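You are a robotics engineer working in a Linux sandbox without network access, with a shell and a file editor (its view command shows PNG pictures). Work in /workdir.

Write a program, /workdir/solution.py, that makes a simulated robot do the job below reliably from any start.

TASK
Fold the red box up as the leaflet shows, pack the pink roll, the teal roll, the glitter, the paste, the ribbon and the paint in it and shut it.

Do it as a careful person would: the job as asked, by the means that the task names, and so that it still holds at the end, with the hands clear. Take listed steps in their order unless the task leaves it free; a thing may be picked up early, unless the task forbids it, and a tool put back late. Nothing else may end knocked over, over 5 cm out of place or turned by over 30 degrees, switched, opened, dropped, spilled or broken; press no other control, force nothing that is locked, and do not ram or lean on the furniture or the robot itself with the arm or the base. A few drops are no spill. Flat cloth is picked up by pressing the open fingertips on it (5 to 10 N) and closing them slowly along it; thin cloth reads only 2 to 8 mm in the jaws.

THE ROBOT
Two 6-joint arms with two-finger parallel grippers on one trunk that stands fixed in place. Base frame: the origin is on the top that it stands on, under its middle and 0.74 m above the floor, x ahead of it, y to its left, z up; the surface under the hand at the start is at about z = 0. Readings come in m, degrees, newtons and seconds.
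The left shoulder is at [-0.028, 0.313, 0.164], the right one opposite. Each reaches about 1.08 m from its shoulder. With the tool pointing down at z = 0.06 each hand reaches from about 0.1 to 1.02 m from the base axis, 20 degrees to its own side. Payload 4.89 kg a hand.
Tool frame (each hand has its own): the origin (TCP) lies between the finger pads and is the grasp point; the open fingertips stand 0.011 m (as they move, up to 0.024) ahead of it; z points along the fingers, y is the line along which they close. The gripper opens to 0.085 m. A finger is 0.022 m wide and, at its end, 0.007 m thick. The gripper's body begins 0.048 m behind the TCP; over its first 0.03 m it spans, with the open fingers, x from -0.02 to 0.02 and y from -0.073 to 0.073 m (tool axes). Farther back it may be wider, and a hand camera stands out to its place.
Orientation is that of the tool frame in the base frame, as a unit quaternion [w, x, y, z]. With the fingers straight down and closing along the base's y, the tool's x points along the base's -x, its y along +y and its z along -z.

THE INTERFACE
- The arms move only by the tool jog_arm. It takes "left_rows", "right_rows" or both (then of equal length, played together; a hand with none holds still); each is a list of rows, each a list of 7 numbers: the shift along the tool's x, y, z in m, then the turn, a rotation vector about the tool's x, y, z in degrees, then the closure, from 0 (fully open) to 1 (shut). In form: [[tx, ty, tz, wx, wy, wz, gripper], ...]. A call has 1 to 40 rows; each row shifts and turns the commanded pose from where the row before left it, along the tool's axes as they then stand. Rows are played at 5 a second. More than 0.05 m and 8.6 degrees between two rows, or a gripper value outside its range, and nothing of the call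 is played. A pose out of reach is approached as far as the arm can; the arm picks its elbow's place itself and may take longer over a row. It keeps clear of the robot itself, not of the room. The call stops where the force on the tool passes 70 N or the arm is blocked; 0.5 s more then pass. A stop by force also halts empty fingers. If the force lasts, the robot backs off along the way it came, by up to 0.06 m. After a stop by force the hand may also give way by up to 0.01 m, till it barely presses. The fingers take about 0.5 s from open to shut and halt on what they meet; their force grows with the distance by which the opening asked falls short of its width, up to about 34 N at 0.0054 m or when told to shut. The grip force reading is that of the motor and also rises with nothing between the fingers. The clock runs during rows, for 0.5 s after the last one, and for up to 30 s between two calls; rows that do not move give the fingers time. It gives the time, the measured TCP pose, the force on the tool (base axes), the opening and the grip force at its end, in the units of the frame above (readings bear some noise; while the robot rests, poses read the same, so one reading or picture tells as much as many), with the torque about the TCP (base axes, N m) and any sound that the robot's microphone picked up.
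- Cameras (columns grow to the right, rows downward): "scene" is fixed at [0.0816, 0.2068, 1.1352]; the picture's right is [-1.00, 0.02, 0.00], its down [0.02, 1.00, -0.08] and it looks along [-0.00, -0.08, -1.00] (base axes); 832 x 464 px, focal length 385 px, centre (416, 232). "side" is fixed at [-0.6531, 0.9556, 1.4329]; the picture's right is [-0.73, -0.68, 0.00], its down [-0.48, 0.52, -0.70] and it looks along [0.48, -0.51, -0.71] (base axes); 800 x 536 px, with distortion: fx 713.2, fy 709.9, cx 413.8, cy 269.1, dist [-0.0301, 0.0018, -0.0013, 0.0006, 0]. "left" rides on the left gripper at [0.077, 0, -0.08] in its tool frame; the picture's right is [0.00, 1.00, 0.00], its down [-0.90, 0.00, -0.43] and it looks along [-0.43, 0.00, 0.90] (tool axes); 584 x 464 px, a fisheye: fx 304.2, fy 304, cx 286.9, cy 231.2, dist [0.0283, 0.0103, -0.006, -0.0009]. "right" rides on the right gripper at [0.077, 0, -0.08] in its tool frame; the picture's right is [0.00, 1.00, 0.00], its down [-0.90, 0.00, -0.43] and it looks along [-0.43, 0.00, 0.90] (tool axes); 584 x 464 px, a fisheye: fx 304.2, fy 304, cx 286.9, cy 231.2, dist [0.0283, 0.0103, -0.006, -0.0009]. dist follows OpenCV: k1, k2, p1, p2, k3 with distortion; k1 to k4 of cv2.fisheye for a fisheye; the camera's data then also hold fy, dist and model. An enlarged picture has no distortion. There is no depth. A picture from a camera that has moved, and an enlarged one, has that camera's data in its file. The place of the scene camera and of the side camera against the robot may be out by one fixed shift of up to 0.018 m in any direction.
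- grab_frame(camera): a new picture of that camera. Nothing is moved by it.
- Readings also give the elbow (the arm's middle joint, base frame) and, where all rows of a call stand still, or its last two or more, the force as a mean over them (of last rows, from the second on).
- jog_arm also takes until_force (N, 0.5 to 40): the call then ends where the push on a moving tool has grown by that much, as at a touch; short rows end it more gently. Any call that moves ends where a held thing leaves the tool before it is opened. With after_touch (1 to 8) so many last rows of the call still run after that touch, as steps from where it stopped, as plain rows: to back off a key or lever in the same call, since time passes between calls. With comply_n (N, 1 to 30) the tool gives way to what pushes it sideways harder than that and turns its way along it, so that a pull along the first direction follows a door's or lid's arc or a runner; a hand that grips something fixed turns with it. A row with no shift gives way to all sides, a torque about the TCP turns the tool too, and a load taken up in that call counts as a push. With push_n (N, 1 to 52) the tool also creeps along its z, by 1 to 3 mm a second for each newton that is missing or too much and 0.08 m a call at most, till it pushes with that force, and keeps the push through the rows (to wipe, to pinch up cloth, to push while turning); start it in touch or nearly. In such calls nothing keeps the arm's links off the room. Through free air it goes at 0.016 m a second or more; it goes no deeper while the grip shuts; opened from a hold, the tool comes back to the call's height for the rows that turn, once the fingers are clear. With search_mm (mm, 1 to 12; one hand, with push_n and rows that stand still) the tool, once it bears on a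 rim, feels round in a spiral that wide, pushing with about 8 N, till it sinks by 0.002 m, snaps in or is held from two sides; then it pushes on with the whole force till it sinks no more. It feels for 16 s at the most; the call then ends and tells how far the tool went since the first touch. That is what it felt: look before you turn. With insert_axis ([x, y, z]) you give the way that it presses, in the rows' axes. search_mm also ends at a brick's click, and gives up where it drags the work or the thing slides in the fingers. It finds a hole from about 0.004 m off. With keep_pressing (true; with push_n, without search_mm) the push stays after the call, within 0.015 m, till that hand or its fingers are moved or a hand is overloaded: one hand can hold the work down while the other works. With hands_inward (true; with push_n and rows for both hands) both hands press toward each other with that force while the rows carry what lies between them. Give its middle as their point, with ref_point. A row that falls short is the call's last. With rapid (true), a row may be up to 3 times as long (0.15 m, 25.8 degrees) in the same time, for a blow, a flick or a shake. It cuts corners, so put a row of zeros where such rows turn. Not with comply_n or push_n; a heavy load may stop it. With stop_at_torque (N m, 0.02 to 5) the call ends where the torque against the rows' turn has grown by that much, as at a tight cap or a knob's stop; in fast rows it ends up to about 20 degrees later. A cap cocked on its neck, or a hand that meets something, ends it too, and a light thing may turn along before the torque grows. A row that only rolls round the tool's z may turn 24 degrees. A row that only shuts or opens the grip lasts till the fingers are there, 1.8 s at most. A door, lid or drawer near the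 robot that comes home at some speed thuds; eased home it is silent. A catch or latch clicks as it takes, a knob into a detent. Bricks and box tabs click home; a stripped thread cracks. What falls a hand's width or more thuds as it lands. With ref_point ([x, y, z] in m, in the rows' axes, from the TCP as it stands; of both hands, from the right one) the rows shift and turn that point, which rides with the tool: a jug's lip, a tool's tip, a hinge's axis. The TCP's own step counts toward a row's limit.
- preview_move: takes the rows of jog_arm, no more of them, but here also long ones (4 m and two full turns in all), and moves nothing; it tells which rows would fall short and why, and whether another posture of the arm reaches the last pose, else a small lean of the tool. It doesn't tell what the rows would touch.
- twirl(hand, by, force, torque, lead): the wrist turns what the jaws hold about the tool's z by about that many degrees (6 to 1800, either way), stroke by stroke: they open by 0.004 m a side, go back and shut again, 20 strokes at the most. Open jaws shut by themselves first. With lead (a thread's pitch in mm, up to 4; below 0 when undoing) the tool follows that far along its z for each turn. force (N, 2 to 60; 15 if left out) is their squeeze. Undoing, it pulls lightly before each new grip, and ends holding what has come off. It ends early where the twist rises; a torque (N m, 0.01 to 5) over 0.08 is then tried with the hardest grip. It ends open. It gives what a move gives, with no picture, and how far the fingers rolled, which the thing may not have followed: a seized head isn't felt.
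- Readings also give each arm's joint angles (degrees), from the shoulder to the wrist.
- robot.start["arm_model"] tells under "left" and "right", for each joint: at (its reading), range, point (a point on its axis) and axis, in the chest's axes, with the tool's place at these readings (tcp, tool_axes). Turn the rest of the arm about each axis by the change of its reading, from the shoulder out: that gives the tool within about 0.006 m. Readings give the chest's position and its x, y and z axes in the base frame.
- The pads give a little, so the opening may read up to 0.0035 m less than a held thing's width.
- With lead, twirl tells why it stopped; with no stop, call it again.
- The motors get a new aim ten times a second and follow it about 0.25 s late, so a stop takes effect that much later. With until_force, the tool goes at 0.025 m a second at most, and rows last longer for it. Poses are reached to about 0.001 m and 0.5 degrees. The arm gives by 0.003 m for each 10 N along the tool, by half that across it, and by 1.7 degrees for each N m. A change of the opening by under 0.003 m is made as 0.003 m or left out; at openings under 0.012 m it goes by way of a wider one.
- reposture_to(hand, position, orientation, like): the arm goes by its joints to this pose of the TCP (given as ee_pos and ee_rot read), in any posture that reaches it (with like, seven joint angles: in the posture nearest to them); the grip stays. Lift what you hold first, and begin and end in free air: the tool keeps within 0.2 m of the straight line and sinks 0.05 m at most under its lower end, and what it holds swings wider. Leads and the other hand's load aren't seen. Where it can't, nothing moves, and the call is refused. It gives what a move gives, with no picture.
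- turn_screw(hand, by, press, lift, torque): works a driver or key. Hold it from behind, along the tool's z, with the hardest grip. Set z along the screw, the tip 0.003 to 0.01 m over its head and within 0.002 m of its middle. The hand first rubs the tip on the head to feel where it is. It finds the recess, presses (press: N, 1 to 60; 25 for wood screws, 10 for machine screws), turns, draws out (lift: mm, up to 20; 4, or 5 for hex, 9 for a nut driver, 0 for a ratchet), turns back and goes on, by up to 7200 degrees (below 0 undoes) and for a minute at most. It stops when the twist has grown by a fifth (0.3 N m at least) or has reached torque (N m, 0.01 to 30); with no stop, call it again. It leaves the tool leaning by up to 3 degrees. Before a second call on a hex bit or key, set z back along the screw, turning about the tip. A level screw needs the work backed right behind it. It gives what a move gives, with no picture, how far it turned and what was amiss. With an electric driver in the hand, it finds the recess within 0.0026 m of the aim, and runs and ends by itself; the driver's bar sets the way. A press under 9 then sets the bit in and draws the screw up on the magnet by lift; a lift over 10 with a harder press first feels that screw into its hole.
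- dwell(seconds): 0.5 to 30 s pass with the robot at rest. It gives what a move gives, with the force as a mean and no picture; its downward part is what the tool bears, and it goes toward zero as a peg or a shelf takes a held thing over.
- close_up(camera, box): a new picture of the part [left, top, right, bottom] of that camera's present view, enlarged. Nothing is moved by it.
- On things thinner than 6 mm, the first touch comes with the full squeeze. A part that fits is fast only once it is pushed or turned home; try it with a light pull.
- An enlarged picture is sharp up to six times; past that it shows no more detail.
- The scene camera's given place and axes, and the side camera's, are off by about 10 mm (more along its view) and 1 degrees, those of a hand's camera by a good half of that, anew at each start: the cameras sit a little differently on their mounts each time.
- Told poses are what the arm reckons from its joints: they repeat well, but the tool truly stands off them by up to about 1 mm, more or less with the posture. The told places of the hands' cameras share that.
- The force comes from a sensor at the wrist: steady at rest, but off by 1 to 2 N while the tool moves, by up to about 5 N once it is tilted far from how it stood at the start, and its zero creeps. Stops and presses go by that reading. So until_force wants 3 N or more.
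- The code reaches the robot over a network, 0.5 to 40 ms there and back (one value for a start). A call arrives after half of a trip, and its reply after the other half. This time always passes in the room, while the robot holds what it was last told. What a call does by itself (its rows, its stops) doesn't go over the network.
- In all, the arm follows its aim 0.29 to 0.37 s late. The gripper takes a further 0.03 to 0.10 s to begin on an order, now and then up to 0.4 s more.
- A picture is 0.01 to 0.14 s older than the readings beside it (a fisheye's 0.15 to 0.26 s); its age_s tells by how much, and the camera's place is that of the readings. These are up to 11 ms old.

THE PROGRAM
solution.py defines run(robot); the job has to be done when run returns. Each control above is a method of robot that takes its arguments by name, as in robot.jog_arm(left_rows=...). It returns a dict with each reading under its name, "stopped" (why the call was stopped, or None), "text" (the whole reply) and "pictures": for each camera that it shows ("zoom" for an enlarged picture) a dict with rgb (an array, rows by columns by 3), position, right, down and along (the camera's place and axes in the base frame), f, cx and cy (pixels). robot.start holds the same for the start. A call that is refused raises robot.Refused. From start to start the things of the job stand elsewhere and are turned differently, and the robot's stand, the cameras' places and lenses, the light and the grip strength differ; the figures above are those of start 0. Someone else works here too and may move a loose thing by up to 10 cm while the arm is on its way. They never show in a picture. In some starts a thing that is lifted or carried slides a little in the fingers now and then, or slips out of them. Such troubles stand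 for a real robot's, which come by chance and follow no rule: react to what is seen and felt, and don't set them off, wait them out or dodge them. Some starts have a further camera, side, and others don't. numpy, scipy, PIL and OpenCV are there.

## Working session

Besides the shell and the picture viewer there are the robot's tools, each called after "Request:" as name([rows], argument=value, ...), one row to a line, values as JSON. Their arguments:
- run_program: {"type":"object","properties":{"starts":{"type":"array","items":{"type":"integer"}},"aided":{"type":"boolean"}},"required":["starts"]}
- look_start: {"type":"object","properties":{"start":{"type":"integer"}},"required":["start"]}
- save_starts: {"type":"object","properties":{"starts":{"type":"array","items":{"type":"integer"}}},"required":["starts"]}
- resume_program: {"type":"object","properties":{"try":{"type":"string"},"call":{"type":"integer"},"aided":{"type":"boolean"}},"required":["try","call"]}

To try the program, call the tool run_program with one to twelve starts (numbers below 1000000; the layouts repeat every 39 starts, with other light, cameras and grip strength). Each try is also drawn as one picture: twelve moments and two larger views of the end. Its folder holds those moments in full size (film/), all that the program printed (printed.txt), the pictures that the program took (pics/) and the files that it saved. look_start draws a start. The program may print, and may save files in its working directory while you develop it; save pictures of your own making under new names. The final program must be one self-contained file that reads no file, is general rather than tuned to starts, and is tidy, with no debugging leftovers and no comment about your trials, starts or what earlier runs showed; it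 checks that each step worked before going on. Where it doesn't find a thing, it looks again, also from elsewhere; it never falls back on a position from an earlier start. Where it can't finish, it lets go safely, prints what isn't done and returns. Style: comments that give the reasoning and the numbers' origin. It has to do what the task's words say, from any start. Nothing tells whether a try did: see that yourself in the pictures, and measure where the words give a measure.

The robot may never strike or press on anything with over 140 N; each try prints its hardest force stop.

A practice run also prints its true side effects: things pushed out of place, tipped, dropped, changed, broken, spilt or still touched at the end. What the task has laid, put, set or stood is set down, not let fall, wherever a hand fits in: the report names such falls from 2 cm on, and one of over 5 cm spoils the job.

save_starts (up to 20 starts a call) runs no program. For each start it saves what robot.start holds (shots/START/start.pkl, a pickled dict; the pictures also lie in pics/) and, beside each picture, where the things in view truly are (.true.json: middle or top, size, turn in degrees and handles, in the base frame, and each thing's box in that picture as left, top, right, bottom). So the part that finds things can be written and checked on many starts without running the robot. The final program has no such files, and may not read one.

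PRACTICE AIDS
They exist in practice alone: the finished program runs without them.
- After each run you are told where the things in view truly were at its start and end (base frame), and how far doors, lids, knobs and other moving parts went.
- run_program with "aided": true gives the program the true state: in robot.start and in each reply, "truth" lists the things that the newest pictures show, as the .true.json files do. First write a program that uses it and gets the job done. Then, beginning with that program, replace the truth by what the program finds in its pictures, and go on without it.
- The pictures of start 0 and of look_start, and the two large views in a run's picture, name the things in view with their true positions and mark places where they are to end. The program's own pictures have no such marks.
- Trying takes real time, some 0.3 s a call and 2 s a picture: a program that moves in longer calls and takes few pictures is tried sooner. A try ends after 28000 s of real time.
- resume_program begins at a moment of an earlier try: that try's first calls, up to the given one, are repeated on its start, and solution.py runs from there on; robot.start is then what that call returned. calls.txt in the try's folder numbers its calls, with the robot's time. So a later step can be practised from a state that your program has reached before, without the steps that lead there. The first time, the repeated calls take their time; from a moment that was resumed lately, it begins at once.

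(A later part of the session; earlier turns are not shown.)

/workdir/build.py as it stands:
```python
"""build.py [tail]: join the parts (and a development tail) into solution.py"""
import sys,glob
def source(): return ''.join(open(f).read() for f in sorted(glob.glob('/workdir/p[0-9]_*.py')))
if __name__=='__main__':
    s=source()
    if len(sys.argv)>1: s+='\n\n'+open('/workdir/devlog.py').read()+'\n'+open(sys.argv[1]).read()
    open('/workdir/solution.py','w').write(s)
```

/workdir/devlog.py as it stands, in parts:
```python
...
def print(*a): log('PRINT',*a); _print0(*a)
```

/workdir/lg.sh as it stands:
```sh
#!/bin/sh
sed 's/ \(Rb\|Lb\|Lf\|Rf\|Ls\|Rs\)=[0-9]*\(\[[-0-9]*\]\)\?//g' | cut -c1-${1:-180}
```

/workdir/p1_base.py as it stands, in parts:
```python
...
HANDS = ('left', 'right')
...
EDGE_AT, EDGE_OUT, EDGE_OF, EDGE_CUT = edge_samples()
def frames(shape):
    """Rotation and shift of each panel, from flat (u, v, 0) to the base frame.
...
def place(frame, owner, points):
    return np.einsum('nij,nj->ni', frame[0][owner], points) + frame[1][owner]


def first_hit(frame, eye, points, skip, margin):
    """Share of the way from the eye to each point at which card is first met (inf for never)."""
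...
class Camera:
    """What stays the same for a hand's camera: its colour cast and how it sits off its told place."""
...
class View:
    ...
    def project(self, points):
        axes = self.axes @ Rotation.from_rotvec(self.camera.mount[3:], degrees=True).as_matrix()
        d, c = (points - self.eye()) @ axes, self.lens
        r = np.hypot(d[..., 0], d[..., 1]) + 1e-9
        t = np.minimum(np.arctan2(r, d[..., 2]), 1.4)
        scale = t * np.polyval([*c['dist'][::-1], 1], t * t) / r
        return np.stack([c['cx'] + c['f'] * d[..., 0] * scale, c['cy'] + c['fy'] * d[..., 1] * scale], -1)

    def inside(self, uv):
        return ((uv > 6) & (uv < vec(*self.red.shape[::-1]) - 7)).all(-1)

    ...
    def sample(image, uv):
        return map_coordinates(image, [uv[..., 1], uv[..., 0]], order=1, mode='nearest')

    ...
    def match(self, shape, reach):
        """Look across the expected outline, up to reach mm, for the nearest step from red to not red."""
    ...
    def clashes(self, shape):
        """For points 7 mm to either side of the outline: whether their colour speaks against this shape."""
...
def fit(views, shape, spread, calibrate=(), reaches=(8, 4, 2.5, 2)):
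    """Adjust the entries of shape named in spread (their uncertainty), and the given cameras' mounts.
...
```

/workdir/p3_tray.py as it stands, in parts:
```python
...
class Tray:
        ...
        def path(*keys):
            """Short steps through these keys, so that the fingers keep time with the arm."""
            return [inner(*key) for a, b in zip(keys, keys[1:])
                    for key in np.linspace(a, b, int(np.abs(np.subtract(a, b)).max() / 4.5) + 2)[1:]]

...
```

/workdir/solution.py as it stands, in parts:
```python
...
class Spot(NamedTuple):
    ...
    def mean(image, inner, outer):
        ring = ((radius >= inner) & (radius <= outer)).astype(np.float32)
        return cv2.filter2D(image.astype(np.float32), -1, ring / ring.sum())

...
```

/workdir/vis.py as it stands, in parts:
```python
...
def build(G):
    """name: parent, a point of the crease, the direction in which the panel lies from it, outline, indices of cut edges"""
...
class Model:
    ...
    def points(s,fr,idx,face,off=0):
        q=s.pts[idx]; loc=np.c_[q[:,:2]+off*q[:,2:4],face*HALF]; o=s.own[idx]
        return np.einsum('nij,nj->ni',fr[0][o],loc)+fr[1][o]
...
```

```bash
cd /workdir && cat p5_goods.py
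```

```text
# ---------------------------------------------------------------- the goods
class Good(NamedTuple):
    hue: tuple        # of its own colour, in degrees; none for white
    ring: tuple       # radii on its top between which that colour lies
    bare: tuple       # and between which it doesn't
    rim: float        # radius of the sharpest circle on its top; 0 for the oblong paint
    width: float      # across the fingers
    slot: tuple       # u and v of its place in the box, and the azimuth from there to the box's middle
    leans: tuple      # of the hand toward that middle, at which the wrist clears the leaflet


# Sizes in mm, measured in the pictures. The slots leave 6 mm between goods and fingers, and stay clear
# of flap and wings. The fingers are 28 mm thick at the walls' height, so they close along the nearest wall.
GOODS = {'pink roll': Good((308, 345), (9, 18), (30, 36), 21, 42, (4, 57, -90), (0, 11, 21)),
         'teal roll': Good((148, 188), (9, 18), (30, 36), 21, 42, (4, -57, 90), (0, 11, 21)),
         'glitter': Good((215, 236), (17, 19), (0, 12), 15.5, 39, (-34, 28, 0), (0, 11)),
         'paste': Good((), (15, 18), (0, 7), 19.5, 39, (-34, -28, 0), (0, 11)),
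         'ribbon': Good((37, 65), (8, 15), (30, 36), 20, 40, (44, 31, 180), (0, 11, 21)),
         'paint': Good((255, 300), (9, 17), (30, 36), 0, 46, (46, -27, 180), (11, 21))}
TALL = 18.5                        # all of them are about this high
BOARD, FLOOR = 8, 2 * HALF         # heights of the cork board and of the box's floor


class Spot(NamedTuple):
    at: np.ndarray        # middle of the underside
    yaw: float            # of the paint's long side


def on_circle(radius, count=24):
    angles = np.arange(count) * 360 / count
    return radius * np.c_[cos(angles), sin(angles), np.zeros(count)]


def colours(view, points):
    uv = view.project(points).astype(np.float32)
    return cv2.remap(view.rgb, uv, None, cv2.INTER_LINEAR) * view.inside(uv)[..., None]


def likeness(rgb, good):
    """For each pixel of a top view at 1 mm a pixel: how much it looks like the middle of this good, 0 to 1."""
    hue, tint, light = np.moveaxis(cv2.cvtColor(rgb, cv2.COLOR_RGB2HSV), -1, 0)
    radius = np.hypot(*np.mgrid[-36:37, -36:37])

    def mean(image, inner, outer):
        ring = ((radius >= inner) & (radius <= outer)).astype(np.float32)
        return cv2.filter2D(image.astype(np.float32), -1, ring / ring.sum())

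    if good.hue:
        own = (hue > good.hue[0]) & (hue < good.hue[1]) & (tint > (0.22 if good.rim else 0.1)) & (light > 30)
        return mean(cv2.dilate(np.uint8(own), None), *good.ring) - 2 * mean(own, *good.bare)
    # The table is pale too, but the paste is lighter than what lies round it, on every side, and bears dark print,
    # unless glare washes that out.
    level = cv2.GaussianBlur(np.log(light + 10), (0, 0), 1.5)
    steps = [np.roll(level, np.int32(15 * way[:2]), (0, 1)) - np.roll(level, np.int32(24 * way[:2]), (0, 1)) for way in on_circle(1, 16)]
    printed = (mean(level, *good.ring) - mean(level, *good.bare) > 0.05) | (mean(light, *good.bare) > 190)
    return (np.clip(np.array(steps) / 0.15, -1, 1).mean(0) * mean((tint < 0.2) & (light > 60), *good.ring)) ** 3 * printed


def top_edge(good, yaw):
    """Points along the sharp outline of a good's top, and the way out at each."""
    if good.rim:
        return on_circle(good.rim), on_circle(1)
    out = np.repeat(on_circle(1, 4), 6, 0)
    points = (out + np.cross(Z, out) * np.tile(np.linspace(-0.8, 0.8, 6), 4)[:, None]) * vec(23, 17, 0)
    return points @ turn(Z, yaw).T, out @ turn(Z, yaw).T


def find(view, good, near, reach):
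    """Where this view shows the good within reach of a place, or None."""
    span = slice(-reach - 36, reach + 37)
    grid = np.stack(np.mgrid[span, span, :1], -1)[:, :, 0] + vec(*near[:2], BOARD + TALL)
    within = np.s_[36:-36, 36:-36]
    score = (likeness(colours(view, grid), good) * (grid[..., 0] > -30))[within]      # the table ends at x = -50
    if score.max() < 0.6:      # goods in full view score 0.85 and more, other things under 0.45
        return None
    top, eye = grid[within].reshape(-1, 3)[score.argmax()], view.eye()
    # What it stands on gives its height: cork is orange, card red, the table grey.
    hue, tint, _ = cv2.cvtColor(colours(view, (top - TALL * Z + on_circle(32))[None]), cv2.COLOR_RGB2HSV)[0].T
    cork, card = ((tint > 0.3) & (abs((hue - h + 180) % 360 - 180) < 11) for h in (27, 2))
    foot = BOARD if cork.mean() > 0.3 else FLOOR if card.mean() > 0.3 else 0
    top, yaw = eye + (top - eye) * (eye[2] - foot - TALL) / (eye[2] - top[2]), 0
    for step, yaws in ((1.5, np.arange(0, 180, 6)), (0.5, np.arange(-4, 5))):
        middles = top + step * np.stack(np.mgrid[-4:5, -4:5, :1], -1).reshape(-1, 1, 3)
        yaws = [0] if good.rim else yaw + yaws
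        sharpness = []
        for points, out in (top_edge(good, a) for a in yaws):
            inner, outer = (colours(view, middles + points + side * out) for side in (-1.5, 1.5))
            sharpness.append(np.sqrt(abs(inner - outer).sum(2) / (inner + outer + 10).sum(2)).sum(1))
        i, j = np.unravel_index(np.argmax(sharpness), np.shape(sharpness))
        top, yaw = middles[j, 0], yaws[i]
    return Spot(top - TALL * Z, yaw)


def around(good, spot, camera, lean, play=20):
    """The fingers round a good, 3 mm above what it stands on. They lean only about their closing line."""
    axes = pointing(camera, lean, camera)
    pad = spot.at + Z * (3 + 11 * abs(sin(lean)) + 5)      # the place on the pads 5 mm from their tips
    return Pose(pad - axes[:, 2] * (tip_ahead(good.width) - 5), axes, good.width + play)


# The right arm waits turned far to the left, or its shoulder would overhang the goods.
WAITING = Pose(vec(474, -15, 320), pointing(-130, 25, 142))
ABOVE = 75 * Z      # from a grip up to where the good clears the walls


class Job(Box):
    """The left hand packs the goods."""

    def __init__(self, robot):
        super().__init__(robot)
        self.spots = {}

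    def on_floor(self, u, v):
        return vec(self.shape['x'], self.shape['y'], FLOOR) + turn(Z, self.shape['yaw']) @ vec(u, v, 0)

    def slot(self, name):
        return Spot(self.on_floor(*GOODS[name].slot[:2]), 0)

    def packed(self, name):
        return name in self.spots and np.linalg.norm((self.spots[name].at - self.slot(name).at)[:2]) < 9

    def clear(self):
        """The way up for the left hand, if it is still among the things."""
        aim = self.arms.aim['left']
        return [aim.moved(Z * (85 - aim.at[2])).slowly(23)] if aim.at[2] < 75 else []

    def spy(self, pose, names, near, reach):
        self.arms.travel(left=[*self.clear(), pose], right=[WAITING])
        view = self.view('left')
        for name in names:
            if spot := find(view, GOODS[name], near, reach):
                self.spots[name] = spot

    def seek(self, name):
        """Look over the table for all goods whose places are not known, from further places if this one is missing."""
        for at, camera in ((vec(180, -40, 265), 182), (vec(125, -65, 270), 42), (vec(210, 70, 260), 0)):
            if name not in self.spots:
                self.spy(Pose(at, pointing(camera), 85), GOODS.keys() - self.spots.keys(), vec(190, -60), 280)
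        if name not in self.spots:
            raise Trouble(f'the {name} is not to be seen')

    def inspect(self, name):
        """Look into the box with the camera right above it, for this good and for those packed before."""
        axes = pointing(azimuth(self.arms.aim['left'].axes[:, 0]))
        names = [name, *filter(self.packed, GOODS)]
        self.spots = {n: spot for n, spot in self.spots.items() if n not in names}
        self.spy(Pose(self.on_floor(0, 0) + 130 * Z - 50 * axes[:, 0], axes, 70), names, self.on_floor(0, 0), 100)

    def grip_for(self, name):
        """The camera's azimuth, the lean and the fingers' play with the most room for picking this good up.

        In the box the hand may lean only toward the middle, which settles the camera's azimuth there."""
        good, spot = GOODS[name], self.spots[name]
        card = place(frames(self.shape), EDGE_OF, EDGE_AT)
        card = np.vstack([card] + [card[EDGE_OF == 0] + z * Z for z in (17, 34)])      # edges, and the walls' faces
        things = np.vstack([np.c_[card, 0 * card[:, 0]]] + [[*(s.at + 12 * Z), 24] for n, s in self.spots.items() if n != name])
        options = []
        for camera in np.arange(-45, 290, 15) if good.rim else (spot.yaw + vec(90, 270) + 50) % 360 - 50:
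            for lean, way in [(sign * lean, way) for lean in good.leans for sign, way in ((1, 0), (-1, 180))]:
                pose = around(good, spot, camera, lean)
                reach = min(30, *(clearance({'left': p, 'right': WAITING}) for p in (pose, pose.moved(ABOVE))))
                laid = (self.shape['yaw'] + good.slot[2] + way + 50) % 360 - 50
                for play in (20, 9):
                    fingers = np.array([[*pose.at + pose.axes @ vec(0, side * ((good.width + play) / 2 + out), ahead), 11]
                                        for side in (1, -1) for out, ahead in ((-2, 10), (8, -10), (20, -30))])
                    worth = min(reach, 4 * between(fingers, things)) + play - abs(lean) / 4 - abs(laid - camera) / 30
                    options.append((worth, camera, lean, play, laid))
        return max(options)[1:]

    def gripping(self, name):
        return self.arms.aim['left'].gap == 0 and abs(self.arms.measured('left').gap - GOODS[name].width + 1) < 5

    def set_down(self, name, grip):
        loose = grip.opened(GOODS[name].width + 7)
        self.arms.go('left', grip.moved(ABOVE).slowly(25), grip.moved(28 * Z).slowly(21), grip.moved(4 * Z).slowly(8),
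                     grip.moved(-Z).slowly(2.5), grip, loose, loose, loose, loose.moved(30 * Z).slowly(15), loose.moved(ABOVE))

    def pack(self, name):
        arms, good = self.arms, GOODS[name]
        self.bring(ALONG)
        self.let_go()
        self.seek(name)
        if self.packed(name):
            return
        camera, lean, play, laid = self.grip_for(name)
        planned = self.spots.pop(name)
        over = around(good, planned, camera, lean, play).moved(ABOVE)
        for pose in (over, over.moved(30 * Z - 45 * over.axes[:, 0])):      # glare is gone from a second place
            if name not in self.spots:
                self.spy(pose, [name], planned.at, 120)
        spot = self.spots.get(name)
        # A good that was moved meanwhile needs a new plan.
        if not spot or np.linalg.norm(spot.at - planned.at) > 15 or abs(twist := (spot.yaw - planned.yaw + 90) % 180 - 90) > 10:
            return
        del self.spots[name]
        grip = around(good, spot, camera + twist, lean, play)
        arms.go('left', grip.moved(ABOVE), grip.moved(30 * Z).slowly(30), grip.moved(6 * Z).slowly(12), grip.slowly(3), grip.opened(0), rest=2)
        if not self.gripping(name):
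            return arms.go('left', grip, grip, grip.moved(ABOVE).slowly(23))
        try:
            arms.go('left', grip.opened(0).moved(ABOVE).slowly(23),
                    around(good, self.slot(name), laid, lean).opened(0).moved(ABOVE).slowly(25), rest=2)
            self.look()
            if not self.stands_at(ALONG) or not self.gripping(name):
                raise Trouble(f'the box has moved or the {name} is lost')
            self.set_down(name, around(good, self.slot(name), laid, lean).opened(0))
        except Trouble:
            if self.gripping(name):      # back to where it came from, so that the hand is free
                arms.go('left', *self.clear())
                self.set_down(name, grip.opened(0))
            raise
        self.inspect(name)
```

```bash
cd /workdir && ls runs | tail -12; grep -n "" runs/050_start16/log.txt | sed -n '100,150p' | ./lg.sh 200
```

```text
045_start35
046_start35
047_start35
048_start35
049_start13
049_start14
049_start15
049_start16
050_start14
050_start16
050_start18
050_start19
100:#116 242s roll_front:843 l(-69.6 12.1 25.0) F(0.8 -0.5 -0.6) w9.2 | r(-66.8 -56.6 82.0) F(0.0 -0.1 -0.6) w0.0  
101:#117 245s press:655 l(-69.3 11.9 23.5) F(-1.1 1.4 8.6) w9.2 | r(-66.2 -56.2 60.0) F(-2.2 -5.0 22.9) w0.0  
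102:#118 246s press:662 l(-69.2 11.9 23.2) F(-0.4 1.0 7.5) w9.2 | r(-65.9 -56.1 59.6) F(-3.3 -6.0 30.9) w0.0  
103:#119 248s roll_front:845 l(-69.2 12.1 23.1) F(0.7 -0.2 0.4) w9.2 | r(-65.8 -56.0 59.6) F(-3.1 -5.6 30.5) w0.0  
104:#120 249s roll_front:847 l(-69.2 12.2 23.0) F(0.7 0.4 0.4) w9.2 | r(-65.9 -56.1 59.1) F(-1.8 -6.1 39.1) w0.0  
105:#121 251s roll_front:848 l(-69.6 12.7 70.0) F(-0.2 -0.3 -0.2) w25.2 | r(-64.6 -55.5 55.1) F(2.7 -3.3 28.9) w0.0 heard: click, click 
106:#122 253s roll_front:849 l(-69.8 12.4 106.2) F(0.7 0.0 -0.9) w25.2 | r(-66.8 -56.3 109.0) F(-0.2 -0.1 -0.5) w0.0  
107:  #124 LOOK roll_front:852 ok 272 0.00 268.2 52.2 -9.5 [268 50 -10] F=91[89] T=81[89] I=99[90]
108:#125 257s bring:951 l(-66.5 12.7 106.1) F(0.6 0.1 -0.8) w25.2 | r(231.8 -278.2 127.7) F(-0.4 0.2 0.6) w30.0  
109:#126 259s take:885 l(-69.6 0.5 108.5) F(0.5 0.3 -0.1) w30.5 | r(231.7 -278.1 127.7) F(-0.5 0.2 0.5) w30.0  
110:  #127 LOOK take:886 ok 140 0.00 268.9 50.9 -9.3 [268 50 -10] F=90[89] T=81[89] I=99[90]
111:#128 262s take:888 l(-69.6 0.6 18.0) F(-0.2 -0.4 1.2) w9.5 | r(229.8 -277.8 127.7) F(-0.4 0.5 0.6) w30.0  
112:#129 263s carry:917 l(-78.1 8.8 18.0) F(0.5 0.1 -0.1) w9.5 | r(229.8 -277.9 127.7) F(-0.5 0.3 0.6) w30.0  
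113:#130 265s carry:917 l(-78.4 0.7 17.7) F(0.8 0.2 0.6) w9.5 | r(231.8 -292.9 127.7) F(-0.7 0.5 0.5) w30.0  
114:#131 270s fold_pinched:929 l(-78.3 0.6 17.7) F(0.8 -0.1 0.3) w9.5 | r(225.3 -145.7 147.6) F(-1.5 0.6 -0.8) w30.0  
115:  #133 LOOK fold_pinched:930 BAD 40 0.11 262.0 62.0 -8.0 [253 64 -8] F=90[90] T=81[89] I=99[92] B=0
116:PRINT trying again: the box is not as it should be
117:#134 274s withdraw:602 l(-97.9 0.3 118.1) F(0.0 -0.1 -0.8) w19.9 | r(254.4 -178.1 162.0) F(-1.8 1.1 -1.4) w40.0  
118:PRINT trying again: there is no room for the arms
119:PRINT trying again: there is no room for the arms
120:PRINT trying again: there is no room for the arms
121:PRINT Not done: folding the right wing (it did not work in 4 tries), nor folding the left wing, folding the flap, packing the pink roll, packing the teal roll, packing the glitter, packing the pas
122:PRINT The hands could not be drawn back: there is no room for the arms
```

```bash
cd /workdir && ls runs/050_start16/pics | tail -12; ls runs/050_start18/pics | tail -8; cat /tmp/g5.py | head -30; cat mont.py
```

```text
137_left.json
137_left.png
152_left.json
152_left.png
153_right.json
153_right.png
156_left.json
156_left.png
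162_left.json
162_left.png
163_right.json
163_right.png
148_right.json
148_right.png
151_left.json
151_left.png
157_left.json
157_left.png
158_right.json
158_right.png
import sys,os,time; sys.path.insert(0,'/workdir'); os.chdir('/workdir')
import build,pickle,glob,json
from PIL import Image
exec(build.source())
def load(f):
    j=json.load(open(f[:-4]+'.json')); j=j.get('camera',j); j['rgb']=np.array(Image.open(f).convert('RGB')); return j
_l=likeness; SC=[0]
def likeness(*a): SC[0]=_l(*a); return SC[0]
if __name__=='__main__':
  for run in sys.argv[1:]:
    fs=sorted(glob.glob('runs/%s/pics/*left.png'%run)); g=pickle.load(open(sorted(glob.glob('runs/%s/state_*'%run),key=os.path.getmtime)[-1],'rb'))[1]['left']
    cam=Camera(load(fs[0])); cam.gain,cam.mount=g
    for f in fs[-8:]:
        v=View(load(f),cam); out=[]
        for n,good in GOODS.items():
            s=find(v,good,vec(200,-50),230); sc=SC[0][36:-36,36:-36].copy(); i,j=np.unravel_index(sc.argmax(),sc.shape); m=sc.max(); sc[max(0,i-25):i+25,max(0,j-25):j+25]=0
            out.append('%s %.2f/%.2f%s'%(n[:3],m,sc.max(),'' if s is None else '(%.0f %.0f)'%tuple(s.at[:2])))
        print(f[-12:-4],*out)
import sys,cv2,numpy as np
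# usage: mont.py out cols width files...
out=sys.argv[1]; c=int(sys.argv[2]); w=int(sys.argv[3]); fs=sys.argv[4:]
ims=[]
for f in fs:
    i=cv2.imread(f); i=cv2.resize(i,(w,int(i.shape[0]*w/i.shape[1])),interpolation=cv2.INTER_AREA)
    cv2.putText(i,f.split('/')[-1][:-4],(3,14),0,0.45,(0,255,255),1); ims.append(i)
h=max(i.shape[0] for i in ims)
ims=[np.pad(i,((0,h-i.shape[0]),(0,0),(0,0))) for i in ims]
while len(ims)%c: ims.append(ims[0]*0)
cv2.imwrite(out,np.vstack([np.hstack(ims[i:i+c]) for i in range(0,len(ims),c)]))
```

```bash
cd /workdir && cat > /tmp/ov.py <<'E'
import sys,os,time; sys.path.insert(0,'/workdir'); os.chdir('/workdir')
import build,pickle,glob,json
from PIL import Image
exec(build.source())
def load(f):
    j=json.load(open(f[:-4]+'.json')); j=j.get('camera',j); j['rgb']=np.array(Image.open(f).convert('RGB')); return j
def state(run,n):
    s,c,aim=pickle.load(open('runs/%s/state_%d.pkl'%(run,n),'rb')); cams={}
    for h in HANDS:
        cams[h]=Camera.__new__(Camera); cams[h].gain,cams[h].mount=c[h]
    return s,cams,aim
def viewof(run,n,hand,cams): return View(load('runs/%s/pics/%03d_%s.png'%(run,n,hand)),cams[hand])
def overlay(v,shape,clash=True):
    im=np.ascontiguousarray(v.lens['rgb'][...,::-1]).copy(); im=cv2.resize(im,None,fx=1.5,fy=1.5)
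    fr=frames(shape)
    for p in v.project(place(fr,EDGE_OF,EDGE_AT)): cv2.circle(im,(int(p[0]*1.5),int(p[1]*1.5)),1,(0,255,0),-1)
    if clash:
        eye=v.eye(); points=np.vstack([place(fr,EDGE_OF,EDGE_AT+side*EDGE_OUT) for side in (-7,7)]); points=points[v.inside(v.project(points))]
        red,light=(v.sample(i,v.project(points)) for i in (v.red,v.light))
        card=np.isfinite(first_hit(fr,eye,points,-1,-3))&(light>90); bare=np.isinf(first_hit(fr,eye,points,-1,4))&(light>90)
        for m,c in (((red<0.15*light)&card&(light>200),(255,0,0)),((red>0.35*light)&bare,(0,255,255))):
            for p in v.project(points[m]): cv2.circle(im,(int(p[0]*1.5),int(p[1]*1.5)),3,c,-1)
    return im
E
cat > /tmp/a1.py <<'E'
exec(open('/tmp/ov.py').read())
s,c,aim=state('050_start16',133)
print(s)
ims=[overlay(viewof('050_start16',n,h,c),s) for n,h in ((162,'left'),(163,'right'))]
cv2.imwrite('/tmp/o.png',np.hstack(ims))
E
python3 /tmp/a1.py
```

```text
{'x': np.float64(262.0), 'y': np.float64(62.0), 'yaw': np.float64(-8.0), 'left side': 89, 'left front ear': 90, 'left back ear': 80, 'right side': 89, 'right front ear': 90, 'right back ear': 92, 'wall top': 81, 'front wall': 90, 'inner wall': 99, 'pitch': 26.0}
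```

View /tmp/o.png

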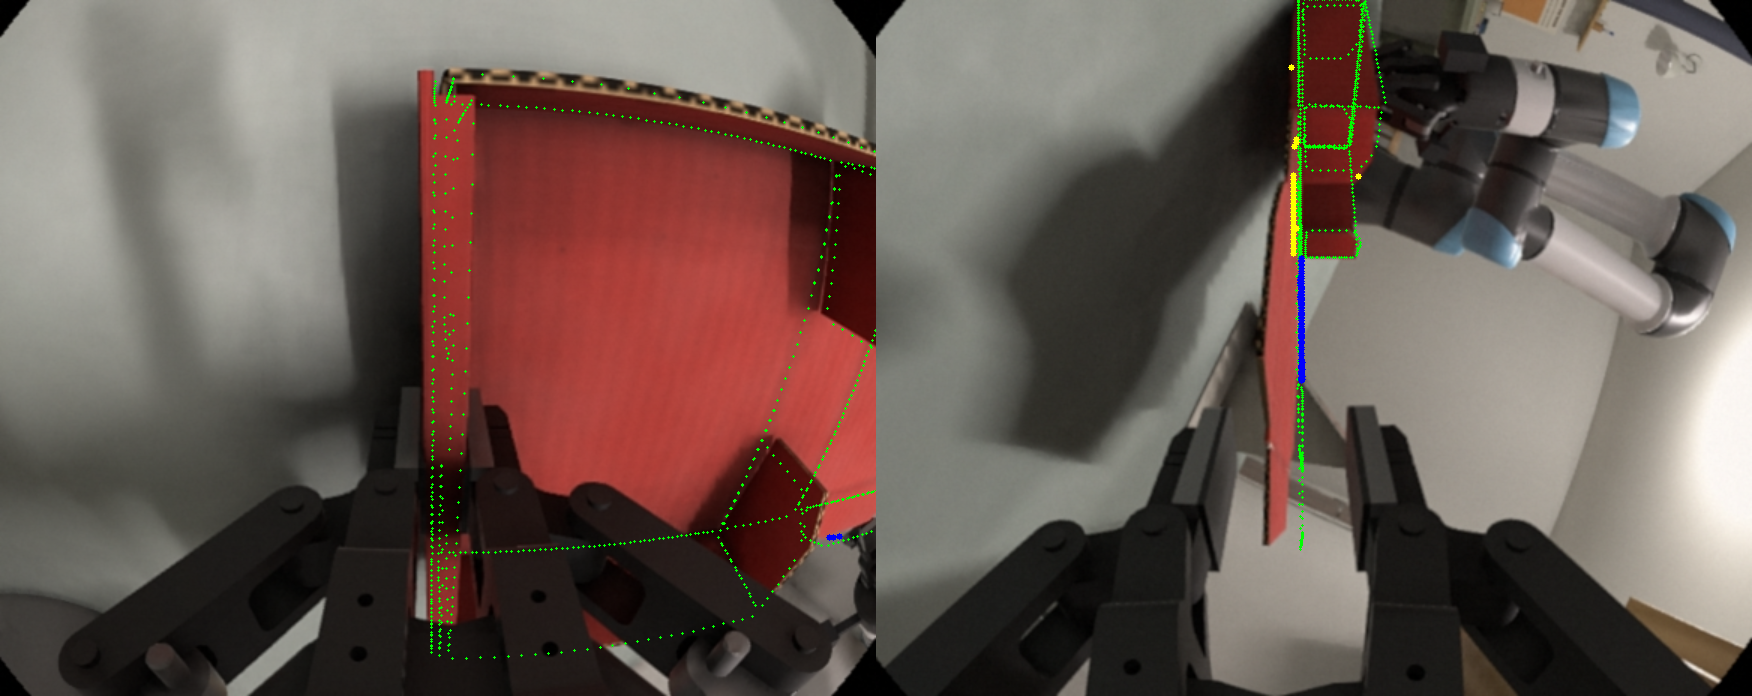

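```bash
cd /workdir && grep -H "LOOK fold_pinched" runs/04[3-9]*/log.txt runs/050*/log.txt | ./lg.sh 200 | sed 's/F=[^ ]* T=[^ ]* I=[^ ]* //'; grep -A1 -H "fold_pinched:93[01] l" runs/050_start1[49]/log.txt | ./lg.sh 200 | head -20
```

```text
runs/043_start35/log.txt:  #174 LOOK fold_pinched:903 ok 88 0.04 265.2 52.0 -3.7 [255 55 -4] B=-3
runs/043_start35/log.txt:  #185 LOOK fold_pinched:915 ok 115 0.01 264.4 54.0 -3.6 [263 54 -4] B=38 Rw=84[85]
runs/043_start35/log.txt:  #190 LOOK fold_pinched:903 ok 153 0.04 261.9 86.4 -83.9 [262 82 -84] B=37 Rw=83
runs/043_start35/log.txt:  #197 LOOK fold_pinched:915 ok 170 0.00 260.1 83.9 -84.0 [262 82 -84] B=36 Fl=0[-4] Rw=83 Lw=90[84]
runs/043_start35/log.txt:  #200 LOOK fold_pinched:903 ok 98 0.04 264.0 87.2 -84.0 [262 82 -84] B=36 Lid=0[3] Fl=0[-4] Rw=79 Lw=86
runs/043_start35/log.txt:  #207 LOOK fold_pinched:915 ok 101 0.01 263.8 84.7 -83.9 [262 82 -84] B=36 Lid=0[6] Fl=72[68] Rw=78 Lw=84
runs/045_start35/log.txt:  #200 LOOK fold_pinched:904 ok 93 0.06 262.2 82.6 -83.9 [262 82 -84] B=36 Lid=0[3] Fl=0[-4] Rw=85 Lw=85
runs/045_start35/log.txt:  #207 LOOK fold_pinched:916 ok 94 0.00 262.5 82.7 -83.8 [262 82 -84] B=39 Lid=0[6] Fl=66[55] Rw=82 Lw=85
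runs/049_start13/log.txt:  #157 LOOK fold_pinched:907 ok 138 0.03 263.8 66.7 -7.6 [255 66 -8] B=-3
runs/049_start13/log.txt:  #168 LOOK fold_pinched:921 ok 138 0.00 263.7 66.4 -8.0 [263 64 -8] B=39 Rw=83[86]
runs/049_start13/log.txt:  #173 LOOK fold_pinched:907 ok 183 0.01 262.7 79.9 -83.6 [261 79 -84] B=39 Rw=82
runs/049_start13/log.txt:  #180 LOOK fold_pinched:921 ok 155 0.00 261.0 79.9 -83.6 [261 80 -84] B=39 Rw=84 Lw=84[86]
runs/049_start13/log.txt:  #183 LOOK fold_pinched:907 ok 165 0.06 262.9 80.1 -83.7 [261 80 -84] B=37 Fl=0[-9] Rw=85 Lw=88
runs/049_start13/log.txt:  #190 LOOK fold_pinched:921 ok 187 0.00 263.1 80.2 -83.8 [261 80 -84] B=41 Fl=86[55] Rw=80 Lw=85
runs/049_start15/log.txt:  #131 LOOK fold_pinched:907 ok 109 0.00 261.8 64.2 -6.0 [254 63 -8] B=-1
runs/049_start15/log.txt:  #142 LOOK fold_pinched:921 ok 105 0.01 262.7 63.5 -7.5 [262 64 -7] B=37 Rw=84[84]
runs/049_start15/log.txt:  #147 LOOK fold_pinched:907 ok 156 0.02 261.4 81.0 -84.1 [261 81 -84] B=36 Rw=85
runs/049_start15/log.txt:  #154 LOOK fold_pinched:921 ok 155 0.00 261.6 81.0 -84.2 [261 81 -84] B=37 Rw=82 Lw=108[86]
runs/049_start15/log.txt:  #157 LOOK fold_pinched:907 ok 76 0.04 262.8 81.2 -84.2 [260 81 -84] B=37 Fl=0[-9] Rw=80 Lw=108
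runs/049_start15/log.txt:  #164 LOOK fold_pinched:921 ok 138 0.00 262.3 81.0 -84.3 [261 81 -84] B=40 Fl=87[55] Rw=80 Lw=108
runs/050_start14/log.txt:  #129 LOOK fold_pinched:930 ok 78 0.01 262.7 59.0 -8.6 [255 62 -8] B=-4
runs/050_start14/log.txt:  #140 LOOK fold_pinched:945 ok 106 0.01 263.5 62.9 -8.7 [263 60 -8] B=40 Rw=79[85]
runs/050_start14/log.txt:  #145 LOOK fold_pinched:930 ok 192 0.01 257.7 80.0 -83.8 [260 80 -83] B=40 Rw=87
runs/050_start14/log.txt:  #152 LOOK fold_pinched:945 ok 187 0.00 260.0 80.5 -84.2 [259 80 -84] B=39 Rw=83 Lw=88[86]
runs/050_start14/log.txt:  #155 LOOK fold_pinched:930 ok 163 0.01 257.9 80.1 -83.9 [259 80 -83] B=39 Fl=0[-10] Rw=88 Lw=87
runs/050_start14/log.txt:  #162 LOOK fold_pinched:945 ok 122 0.00 261.2 80.5 -83.9 [259 80 -83] B=39 Lid=7 Fl=59[54] Rw=84 Lw=87
runs/050_start16/log.txt:  #133 LOOK fold_pinched:930 BAD 40 0.11 262.0 62.0 -8.0 [253 64 -8] B=0
runs/050_start18/log.txt:  #128 LOOK fold_pinched:930 BAD 64 0.11 262.0 62.0 -8.0 [253 64 -8] B=0
runs/050_start19/log.txt:  #128 LOOK fold_pinched:930 ok 93 0.00 263.1 60.4 -7.8 [255 63 -8] B=-3
runs/050_start19/log.txt:  #139 LOOK fold_pinched:945 ok 102 0.01 263.9 60.7 -7.9 [264 62 -8] B=40 Rw=86[85]
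runs/050_start19/log.txt:  #144 LOOK fold_pinched:930 ok 181 0.03 263.1 80.5 -83.7 [265 81 -84] B=39 Rw=86
runs/050_start19/log.txt:  #151 LOOK fold_pinched:945 ok 184 0.00 263.6 81.2 -83.9 [264 82 -84] B=41 Rw=86 Lw=88[86]
runs/050_start19/log.txt:  #154 LOOK fold_pinched:930 ok 131 0.06 262.0 81.0 -83.8 [264 82 -84] B=40 Fl=0[-8] Rw=87 Lw=88
runs/050_start19/log.txt:  #161 LOOK fold_pinched:945 ok 133 0.01 262.8 81.1 -83.8 [264 82 -84] B=36 Lid=8 Fl=59[55] Rw=84 Lw=84
runs/050_start14/log.txt:#130 261s fold_pinched:931 l(-76.9 2.2 18.1) F(-1.0 1.5 0.9) w9.6 | r(196.5 -108.3 121.7) F(0.3 0.7 2.7) w2.9  
runs/050_start14/log.txt-#131 263s fold_pinched:935 l(-69.3 2.2 18.4) F(-3.2 1.2 -0.3) w9.6 | r(208.5 -109.3 67.1) F(2.4 -0.3 3.2) w3.2  
--
runs/050_start14/log.txt:#146 304s fold_pinched:931 l(-68.6 3.1 18.7) F(-0.9 -0.5 0.5) w9.1 | r(187.1 110.7 98.8) F(-0.3 0.8 3.2) w3.2  
runs/050_start14/log.txt-#147 309s fold_pinched:939 l(-69.3 2.2 19.1) F(-2.5 -3.4 1.8) w9.6 | r(162.6 58.4 124.5) F(4.0 3.0 2.6) w3.2  
--
runs/050_start14/log.txt:#156 330s fold_pinched:931 l(-68.6 2.8 18.6) F(0.5 -0.3 0.1) w9.6 | r(233.2 -39.1 132.7) F(-1.2 0.1 3.3) w3.2  
runs/050_start14/log.txt-#157 334s fold_pinched:939 l(-68.8 2.8 18.5) F(0.0 -0.5 -0.1) w9.1 | r(192.4 -39.3 136.2) F(0.4 0.9 3.3) w3.2  
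--
runs/050_start19/log.txt:#129 262s fold_pinched:931 l(-76.7 1.8 17.1) F(-0.5 0.5 0.7) w9.6 | r(196.1 -110.3 122.9) F(0.5 0.9 1.1) w2.9  
runs/050_start19/log.txt-#130 264s fold_pinched:935 l(-69.2 2.2 17.7) F(-3.5 1.6 0.2) w9.6 | r(208.7 -110.9 67.6) F(2.7 0.4 0.9) w3.2  
--
runs/050_start19/log.txt:#145 306s fold_pinched:931 l(-69.6 1.3 17.5) F(-1.8 -1.2 -0.4) w9.6 | r(189.8 110.4 98.3) F(-0.2 0.5 0.3) w3.2  
runs/050_start19/log.txt-#146 311s fold_pinched:939 l(-69.8 1.4 18.1) F(-2.4 -2.2 0.5) w9.6 | r(164.7 59.0 124.6) F(0.6 3.5 3.2) w3.2  
--
runs/050_start19/log.txt:#155 331s fold_pinched:931 l(-69.1 2.2 17.5) F(-0.4 -1.0 0.1) w9.6 | r(232.2 -39.6 136.4) F(-1.3 -0.6 -0.2) w3.2  
runs/050_start19/log.txt-#156 336s fold_pinched:939 l(-68.7 2.1 17.7) F(1.7 -1.2 0.6) w9.6 | r(194.4 -39.5 136.4) F(-2.2 -0.5 0.4) w3.2  
```

```bash
cd /workdir && cat > /tmp/a1.py <<'E'
exec(open('/tmp/ov.py').read())
for run,n,a,b in (('050_start16',133,162,163),('050_start18',128,157,158)):
    s,c,aim=state(run,n); vs=[viewof(run,a,'left',c),viewof(run,b,'right',c)]
    print([(B,[ (len(v.match({**s,'back wall':B},4)[0]),int(v.clashes({**s,'back wall':B}).sum())) for v in vs]) for B in range(-9,4,1)])
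    for B in(-3,-5):
        r,ag=fit(vs,{**s,'back wall':B},{'x':8,'y':8,'yaw':2,'back wall':10,'pitch':2},(),(7,3.5,2)); print({k:round(r[k],1) for k in('x','y','yaw','back wall','pitch')},sum(ag.values()),[v.clashes(r).mean().round(2) for v in vs])
E
python3 /tmp/a1.py; for s in 14 19; do echo; grep -n "shut\|TRUE\|survey\|PRINT" runs/050_start$s/log.txt | tail -42 | head -30 | ./lg.sh 190 | sed 's/F=[^ ]* T=[^ ]* I=[^ ]* //'; done
```

```text
[(-9, [(30, 8), (57, 93)]), (-8, [(30, 8), (57, 60)]), (-7, [(30, 8), (57, 36)]), (-6, [(36, 1), (57, 47)]), (-5, [(38, 1), (57, 26)]), (-4, [(38, 1), (57, 37)]), (-3, [(38, 1), (57, 125)]), (-2, [(32, 0), (57, 262)]), (-1, [(30, 4), (57, 307)]), (0, [(30, 3), (57, 144)]), (1, [(30, 4), (57, 24)]), (2, [(30, 3), (57, 222)]), (3, [(30, 4), (55, 287)])]
{'x': np.float64(259.8), 'y': np.float64(61.2), 'yaw': np.float64(-7.4), 'back wall': np.float64(-0.7), 'pitch': np.float64(24.3)} 68 [np.float64(0.07), np.float64(0.01)]
{'x': np.float64(259.8), 'y': np.float64(61.2), 'yaw': np.float64(-7.4), 'back wall': np.float64(-0.7), 'pitch': np.float64(24.3)} 68 [np.float64(0.07), np.float64(0.01)]
[(-9, [(31, 0), (68, 86)]), (-8, [(31, 0), (70, 98)]), (-7, [(31, 0), (70, 71)]), (-6, [(31, 0), (70, 45)]), (-5, [(32, 0), (70, 46)]), (-4, [(33, 0), (70, 68)]), (-3, [(33, 0), (70, 195)]), (-2, [(32, 0), (70, 268)]), (-1, [(31, 0), (70, 209)]), (0, [(31, 0), (70, 10)]), (1, [(31, 2), (70, 163)]), (2, [(31, 3), (69, 291)]), (3, [(31, 5), (67, 355)])]
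{'x': np.float64(259.8), 'y': np.float64(63.4), 'yaw': np.float64(-8.0), 'back wall': np.float64(1.1), 'pitch': np.float64(23.9)} 72 [np.float64(0.0), np.float64(0.1)]
{'x': np.float64(259.8), 'y': np.float64(63.4), 'yaw': np.float64(-8.0), 'back wall': np.float64(-5.0), 'pitch': np.float64(23.9)} 71 [np.float64(0.0), np.float64(0.05)]

220:  #230 LOOK shut:976 ok 149 0.04 261.6 62.6 -7.8 [262 61 -7] B=29[34] Lid=21[9] Fl=40[53] Rw=81[85] Lw=81[85]
222:#232 496s shut:980 l(-75.7 48.0 53.0) F(-4.2 3.6 27.5) w0.0 | r(30.2 -21.8 192.3) F(0.8 0.1 2.2) w0.0  
223:     #233 TRUE [262 61 -7] Lid=24 Fl=59 Rw=85
224:#234 499s shut:980 l(-75.5 48.0 53.0) F(-4.0 3.2 27.6) w0.0 | r(-39.3 -24.3 147.8) F(-0.4 0.5 3.1) w0.0  
225:     #235 TRUE [262 60 -7] Lid=44 Fl=76 Lw=85
226:#236 501s shut:980 l(-75.4 48.0 53.0) F(-3.6 3.0 27.7) w0.0 | r(-55.5 -27.0 116.3) F(-1.6 1.0 3.2) w0.0  
227:     #237 TRUE [262 60 -7] Lid=63 Fl=78 Lw=87
228:#238 503s shut:980 l(-75.4 47.9 53.0) F(-3.3 2.6 27.2) w0.0 | r(-63.6 -28.5 91.2) F(-3.3 1.3 3.1) w0.0  
229:     #239 TRUE [262 60 -7] Fl=89 Rw=87 Lw=87
230:#240 504s shut:980 l(-75.3 47.8 52.9) F(-3.1 2.6 27.2) w0.0 | r(-69.9 -29.5 60.8) F(-1.2 -0.8 1.7) w0.0  
231:     #241 TRUE [262 60 -7] Fl=94 Rw=87 Lw=87
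232:#242 510s shut:985 l(-75.3 47.8 52.8) F(-2.3 1.8 26.3) w0.0 | r(-53.2 -29.5 54.8) F(-0.6 -1.1 5.9) w0.0  
233:     #244 TRUE [262 60 -7] Lid=93 Fl=85 Rw=88
234:#245 514s shut:988 l(-74.9 47.8 52.9) F(-1.9 2.3 26.4) w0.0 | r(-53.2 -29.5 54.7) F(-0.3 -1.4 5.4) w0.0  
235:#246 516s shut:989 l(-77.1 49.0 104.7) F(-0.2 0.5 0.2) w0.0 | r(-53.2 -29.8 108.4) F(-0.1 -0.1 0.9) w0.0  
236:#247 517s shut:990 l(-77.0 48.9 104.7) F(-0.8 0.5 -0.1) w0.0 | r(13.4 -90.5 146.5) F(0.3 -0.2 0.7) w0.0  
237:#248 521s survey:582 l(14.5 -41.3 228.2) F(0.2 0.0 0.1) w85.0 | r(231.3 -291.2 217.0) F(0.2 -0.2 0.6) w0.0  
238:  #249 LOOK survey:585 BAD 154 0.11 256.6 68.6 -7.8 [263 60 -7] B=88[88] Lid=92[94] Fl=85[85] Rw=88[88] Lw=88
239:#250 525s survey:582 l(-14.6 -126.2 258.3) F(0.0 -0.3 -0.1) w85.0 | r(231.4 -291.3 217.0) F(0.3 -0.2 0.7) w0.0  
240:  #251 LOOK survey:585 ok 135 0.05 261.8 60.7 -8.1 [263 60 -7] B=98 Lid=83[94] Fl=85[85] Rw=88[88] Lw=88
241:#252 531s shut:975 l(-77.0 48.3 101.3) F(-0.7 0.6 0.6) w0.0 | r(-103.0 -53.0 63.3) F(-0.0 -0.7 0.9) w0.0  
242:  #254 LOOK shut:976 ok 150 0.07 262.2 59.3 -8.2 [263 60 -7] B=21 Lid=4 Fl=70[85] Rw=88[88] Lw=88
244:#256 544s shut:980 l(-75.7 48.7 52.8) F(-4.1 5.0 27.1) w0.0 | r(30.6 -22.1 192.7) F(0.5 0.1 1.7) w0.0  
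245:     #257 TRUE [263 59 -8] Lid=94 Fl=85 Lw=88
246:#258 547s shut:980 l(-75.7 48.6 52.8) F(-3.7 4.6 27.5) w0.0 | r(-39.2 -24.0 147.6) F(0.3 -0.1 1.7) w0.0  
247:     #259 TRUE [263 59 -8] Lid=94 Fl=85 Lw=88
248:#260 549s shut:980 l(-75.5 48.5 52.8) F(-3.3 4.4 27.5) w0.0 | r(-55.1 -27.2 115.3) F(0.1 -0.3 1.4) w0.0  
249:     #261 TRUE [263 59 -8] Lid=94 Fl=85 Lw=88
250:#262 551s shut:980 l(-75.5 48.5 52.8) F(-3.2 4.5 27.6) w0.0 | r(-62.8 -29.2 90.9) F(0.3 -0.5 1.3) w0.0  
251:     #263 TRUE [263 59 -8] Fl=85 Lw=88

1:#1 5s survey:582 l(70.0 -29.6 229.8) F(0.5 0.9 -0.3) w85.0 | r(250.0 -310.4 217.3) F(1.3 -0.1 0.6) w0.0  
2:  #2 LOOK survey:585 ok 269 0.01 158.5 91.1 -1.3 [160 93 -2] 
218:#227 490s shut:975 l(-75.6 48.6 100.6) F(0.2 0.3 -0.4) w0.0 | r(243.7 -54.4 169.0) F(0.8 0.0 -0.3) w0.0  
219:  #229 LOOK shut:976 ok 250 0.06 263.8 59.9 -8.4 [263 61 -8] B=35[33] Lid=10[11] Fl=65[55] Rw=83[85] Lw=89[85]
221:#231 498s shut:980 l(-74.4 48.6 53.1) F(-4.2 5.4 30.6) w0.0 | r(32.1 -24.7 194.0) F(1.4 2.0 2.3) w0.0  
222:     #232 TRUE [263 61 -9] Lid=27 Fl=59 Rw=85
223:#233 501s shut:980 l(-74.3 48.5 53.1) F(-4.0 5.1 30.8) w0.0 | r(-37.7 -26.5 148.8) F(0.9 1.3 3.5) w0.0  
224:     #234 TRUE [263 61 -9] Fl=77 Rw=85 Lw=85
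225:#235 503s shut:980 l(-74.2 48.4 53.1) F(-3.3 5.2 30.9) w0.0 | r(-54.0 -29.5 117.3) F(1.7 0.9 4.0) w0.0  
226:     #236 TRUE [263 61 -9] Fl=89 Rw=86 Lw=86
227:#237 505s shut:980 l(-74.2 48.3 53.1) F(-3.3 4.4 30.4) w0.0 | r(-61.6 -30.3 91.5) F(1.5 1.3 2.0) w0.0  
228:     #238 TRUE [263 61 -9] F=90 T=82 I=97
229:#239 507s shut:980 l(-74.0 48.4 53.1) F(-3.3 4.0 30.3) w0.0 | r(-68.3 -31.5 61.7) F(1.8 1.3 1.5) w0.0  
230:     #240 TRUE [263 61 -9] F=90 T=82 I=97
231:#241 512s shut:985 l(-73.9 48.2 53.0) F(-2.3 4.2 29.8) w0.0 | r(-51.8 -31.6 53.8) F(1.7 1.2 1.3) w0.0  
232:     #243 TRUE [263 60 -9] F=90 T=82 I=97
233:#244 516s shut:988 l(-73.8 48.1 53.0) F(-2.1 3.3 29.8) w0.0 | r(-51.8 -31.7 53.7) F(1.7 1.0 1.5) w0.0  
234:#245 518s shut:989 l(-76.3 49.3 104.3) F(-0.9 0.5 -0.3) w0.0 | r(-51.9 -31.4 109.8) F(1.6 1.1 0.2) w0.0  
235:#246 520s shut:990 l(-76.1 49.4 104.3) F(-0.8 0.1 -0.5) w0.0 | r(14.7 -91.6 147.3) F(2.4 1.2 1.2) w0.0  
236:#247 523s survey:582 l(13.8 -39.1 227.2) F(-1.2 0.5 -0.2) w85.0 | r(231.4 -291.1 217.3) F(1.3 0.9 0.9) w0.0  
237:  #248 LOOK survey:585 BAD 41 0.13 417.8 80.9 21.6 [263 60 -9] B=88 Lid=92[24] Fl=85[55] Rw=88[85] Lw=88[86]
238:#249 528s survey:582 l(-13.6 -123.7 257.2) F(-0.5 1.3 0.3) w85.0 | r(231.4 -291.1 217.4) F(1.2 1.3 0.5) w0.0  
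239:  #250 LOOK survey:585 BAD 33 0.19 427.8 80.9 19.6 [263 60 -9] B=88 Lid=92[24] Fl=85[55] Rw=88[85] Lw=88
240:#251 533s survey:582 l(-19.4 46.8 278.4) F(-0.7 -0.0 0.0) w85.0 | r(231.4 -291.0 217.4) F(1.4 0.8 0.6) w0.0  
241:  #252 LOOK survey:585 BAD 39 0.19 407.8 1.9 -34.4 [263 60 -9] B=88 Lid=92[24] Fl=85[55] Rw=88[85] Lw=88[86]
242:PRINT trying again: the box is not to be seen
244:#254 541s survey:582 l(13.5 -39.0 227.4) F(-1.1 -0.1 0.3) w85.0 | r(231.4 -291.1 217.4) F(1.4 0.9 0.6) w0.0  
245:  #255 LOOK survey:585 ok 150 0.04 263.7 61.8 -8.6 [263 60 -9] B=94 Lid=84[24] Fl=85[55] Rw=88[85] Lw=88[86]
246:PRINT The box is folded, packed and shut.
```

```bash
cd /workdir && ls runs/050_start14/pics/*right.png | tail -17 | tr '\n' ' '; echo; ls runs/050_start19/pics/*right.png | tail -8| tr '\n' ' '; grep -n "grab_frame" runs/050_start14/calls.txt | tail -3; head -3 runs/050_start14/calls.txt
```

```text
runs/050_start14/pics/244_right.png runs/050_start14/pics/254_right.png runs/050_start14/pics/264_right.png runs/050_start14/pics/270_right.png runs/050_start14/pics/273_right.png runs/050_start14/pics/276_right.png runs/050_start14/pics/278_right.png runs/050_start14/pics/280_right.png runs/050_start14/pics/282_right.png runs/050_start14/pics/285_right.png runs/050_start14/pics/296_right.png runs/050_start14/pics/299_right.png runs/050_start14/pics/301_right.png runs/050_start14/pics/303_right.png runs/050_start14/pics/305_right.png runs/050_start14/pics/307_right.png runs/050_start14/pics/310_right.png 
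runs/050_start19/pics/261_right.png runs/050_start19/pics/267_right.png runs/050_start19/pics/271_right.png runs/050_start19/pics/273_right.png runs/050_start19/pics/275_right.png runs/050_start19/pics/277_right.png runs/050_start19/pics/279_right.png runs/050_start19/pics/282_right.png 268:268 557.6 s grab_frame
273:273 569.0 s grab_frame
275:275 573.3 s grab_frame
1 4.8 s jog_arm
2 4.8 s grab_frame
3 10.6 s jog_arm
```

```bash
cd /workdir && python3 mont.py /tmp/o.png 5 380 runs/050_start14/pics/{273,276,278,280,282}_right.png runs/050_start19/pics/{271,273,275,277,279}_right.png
```

```text
(no output)
```

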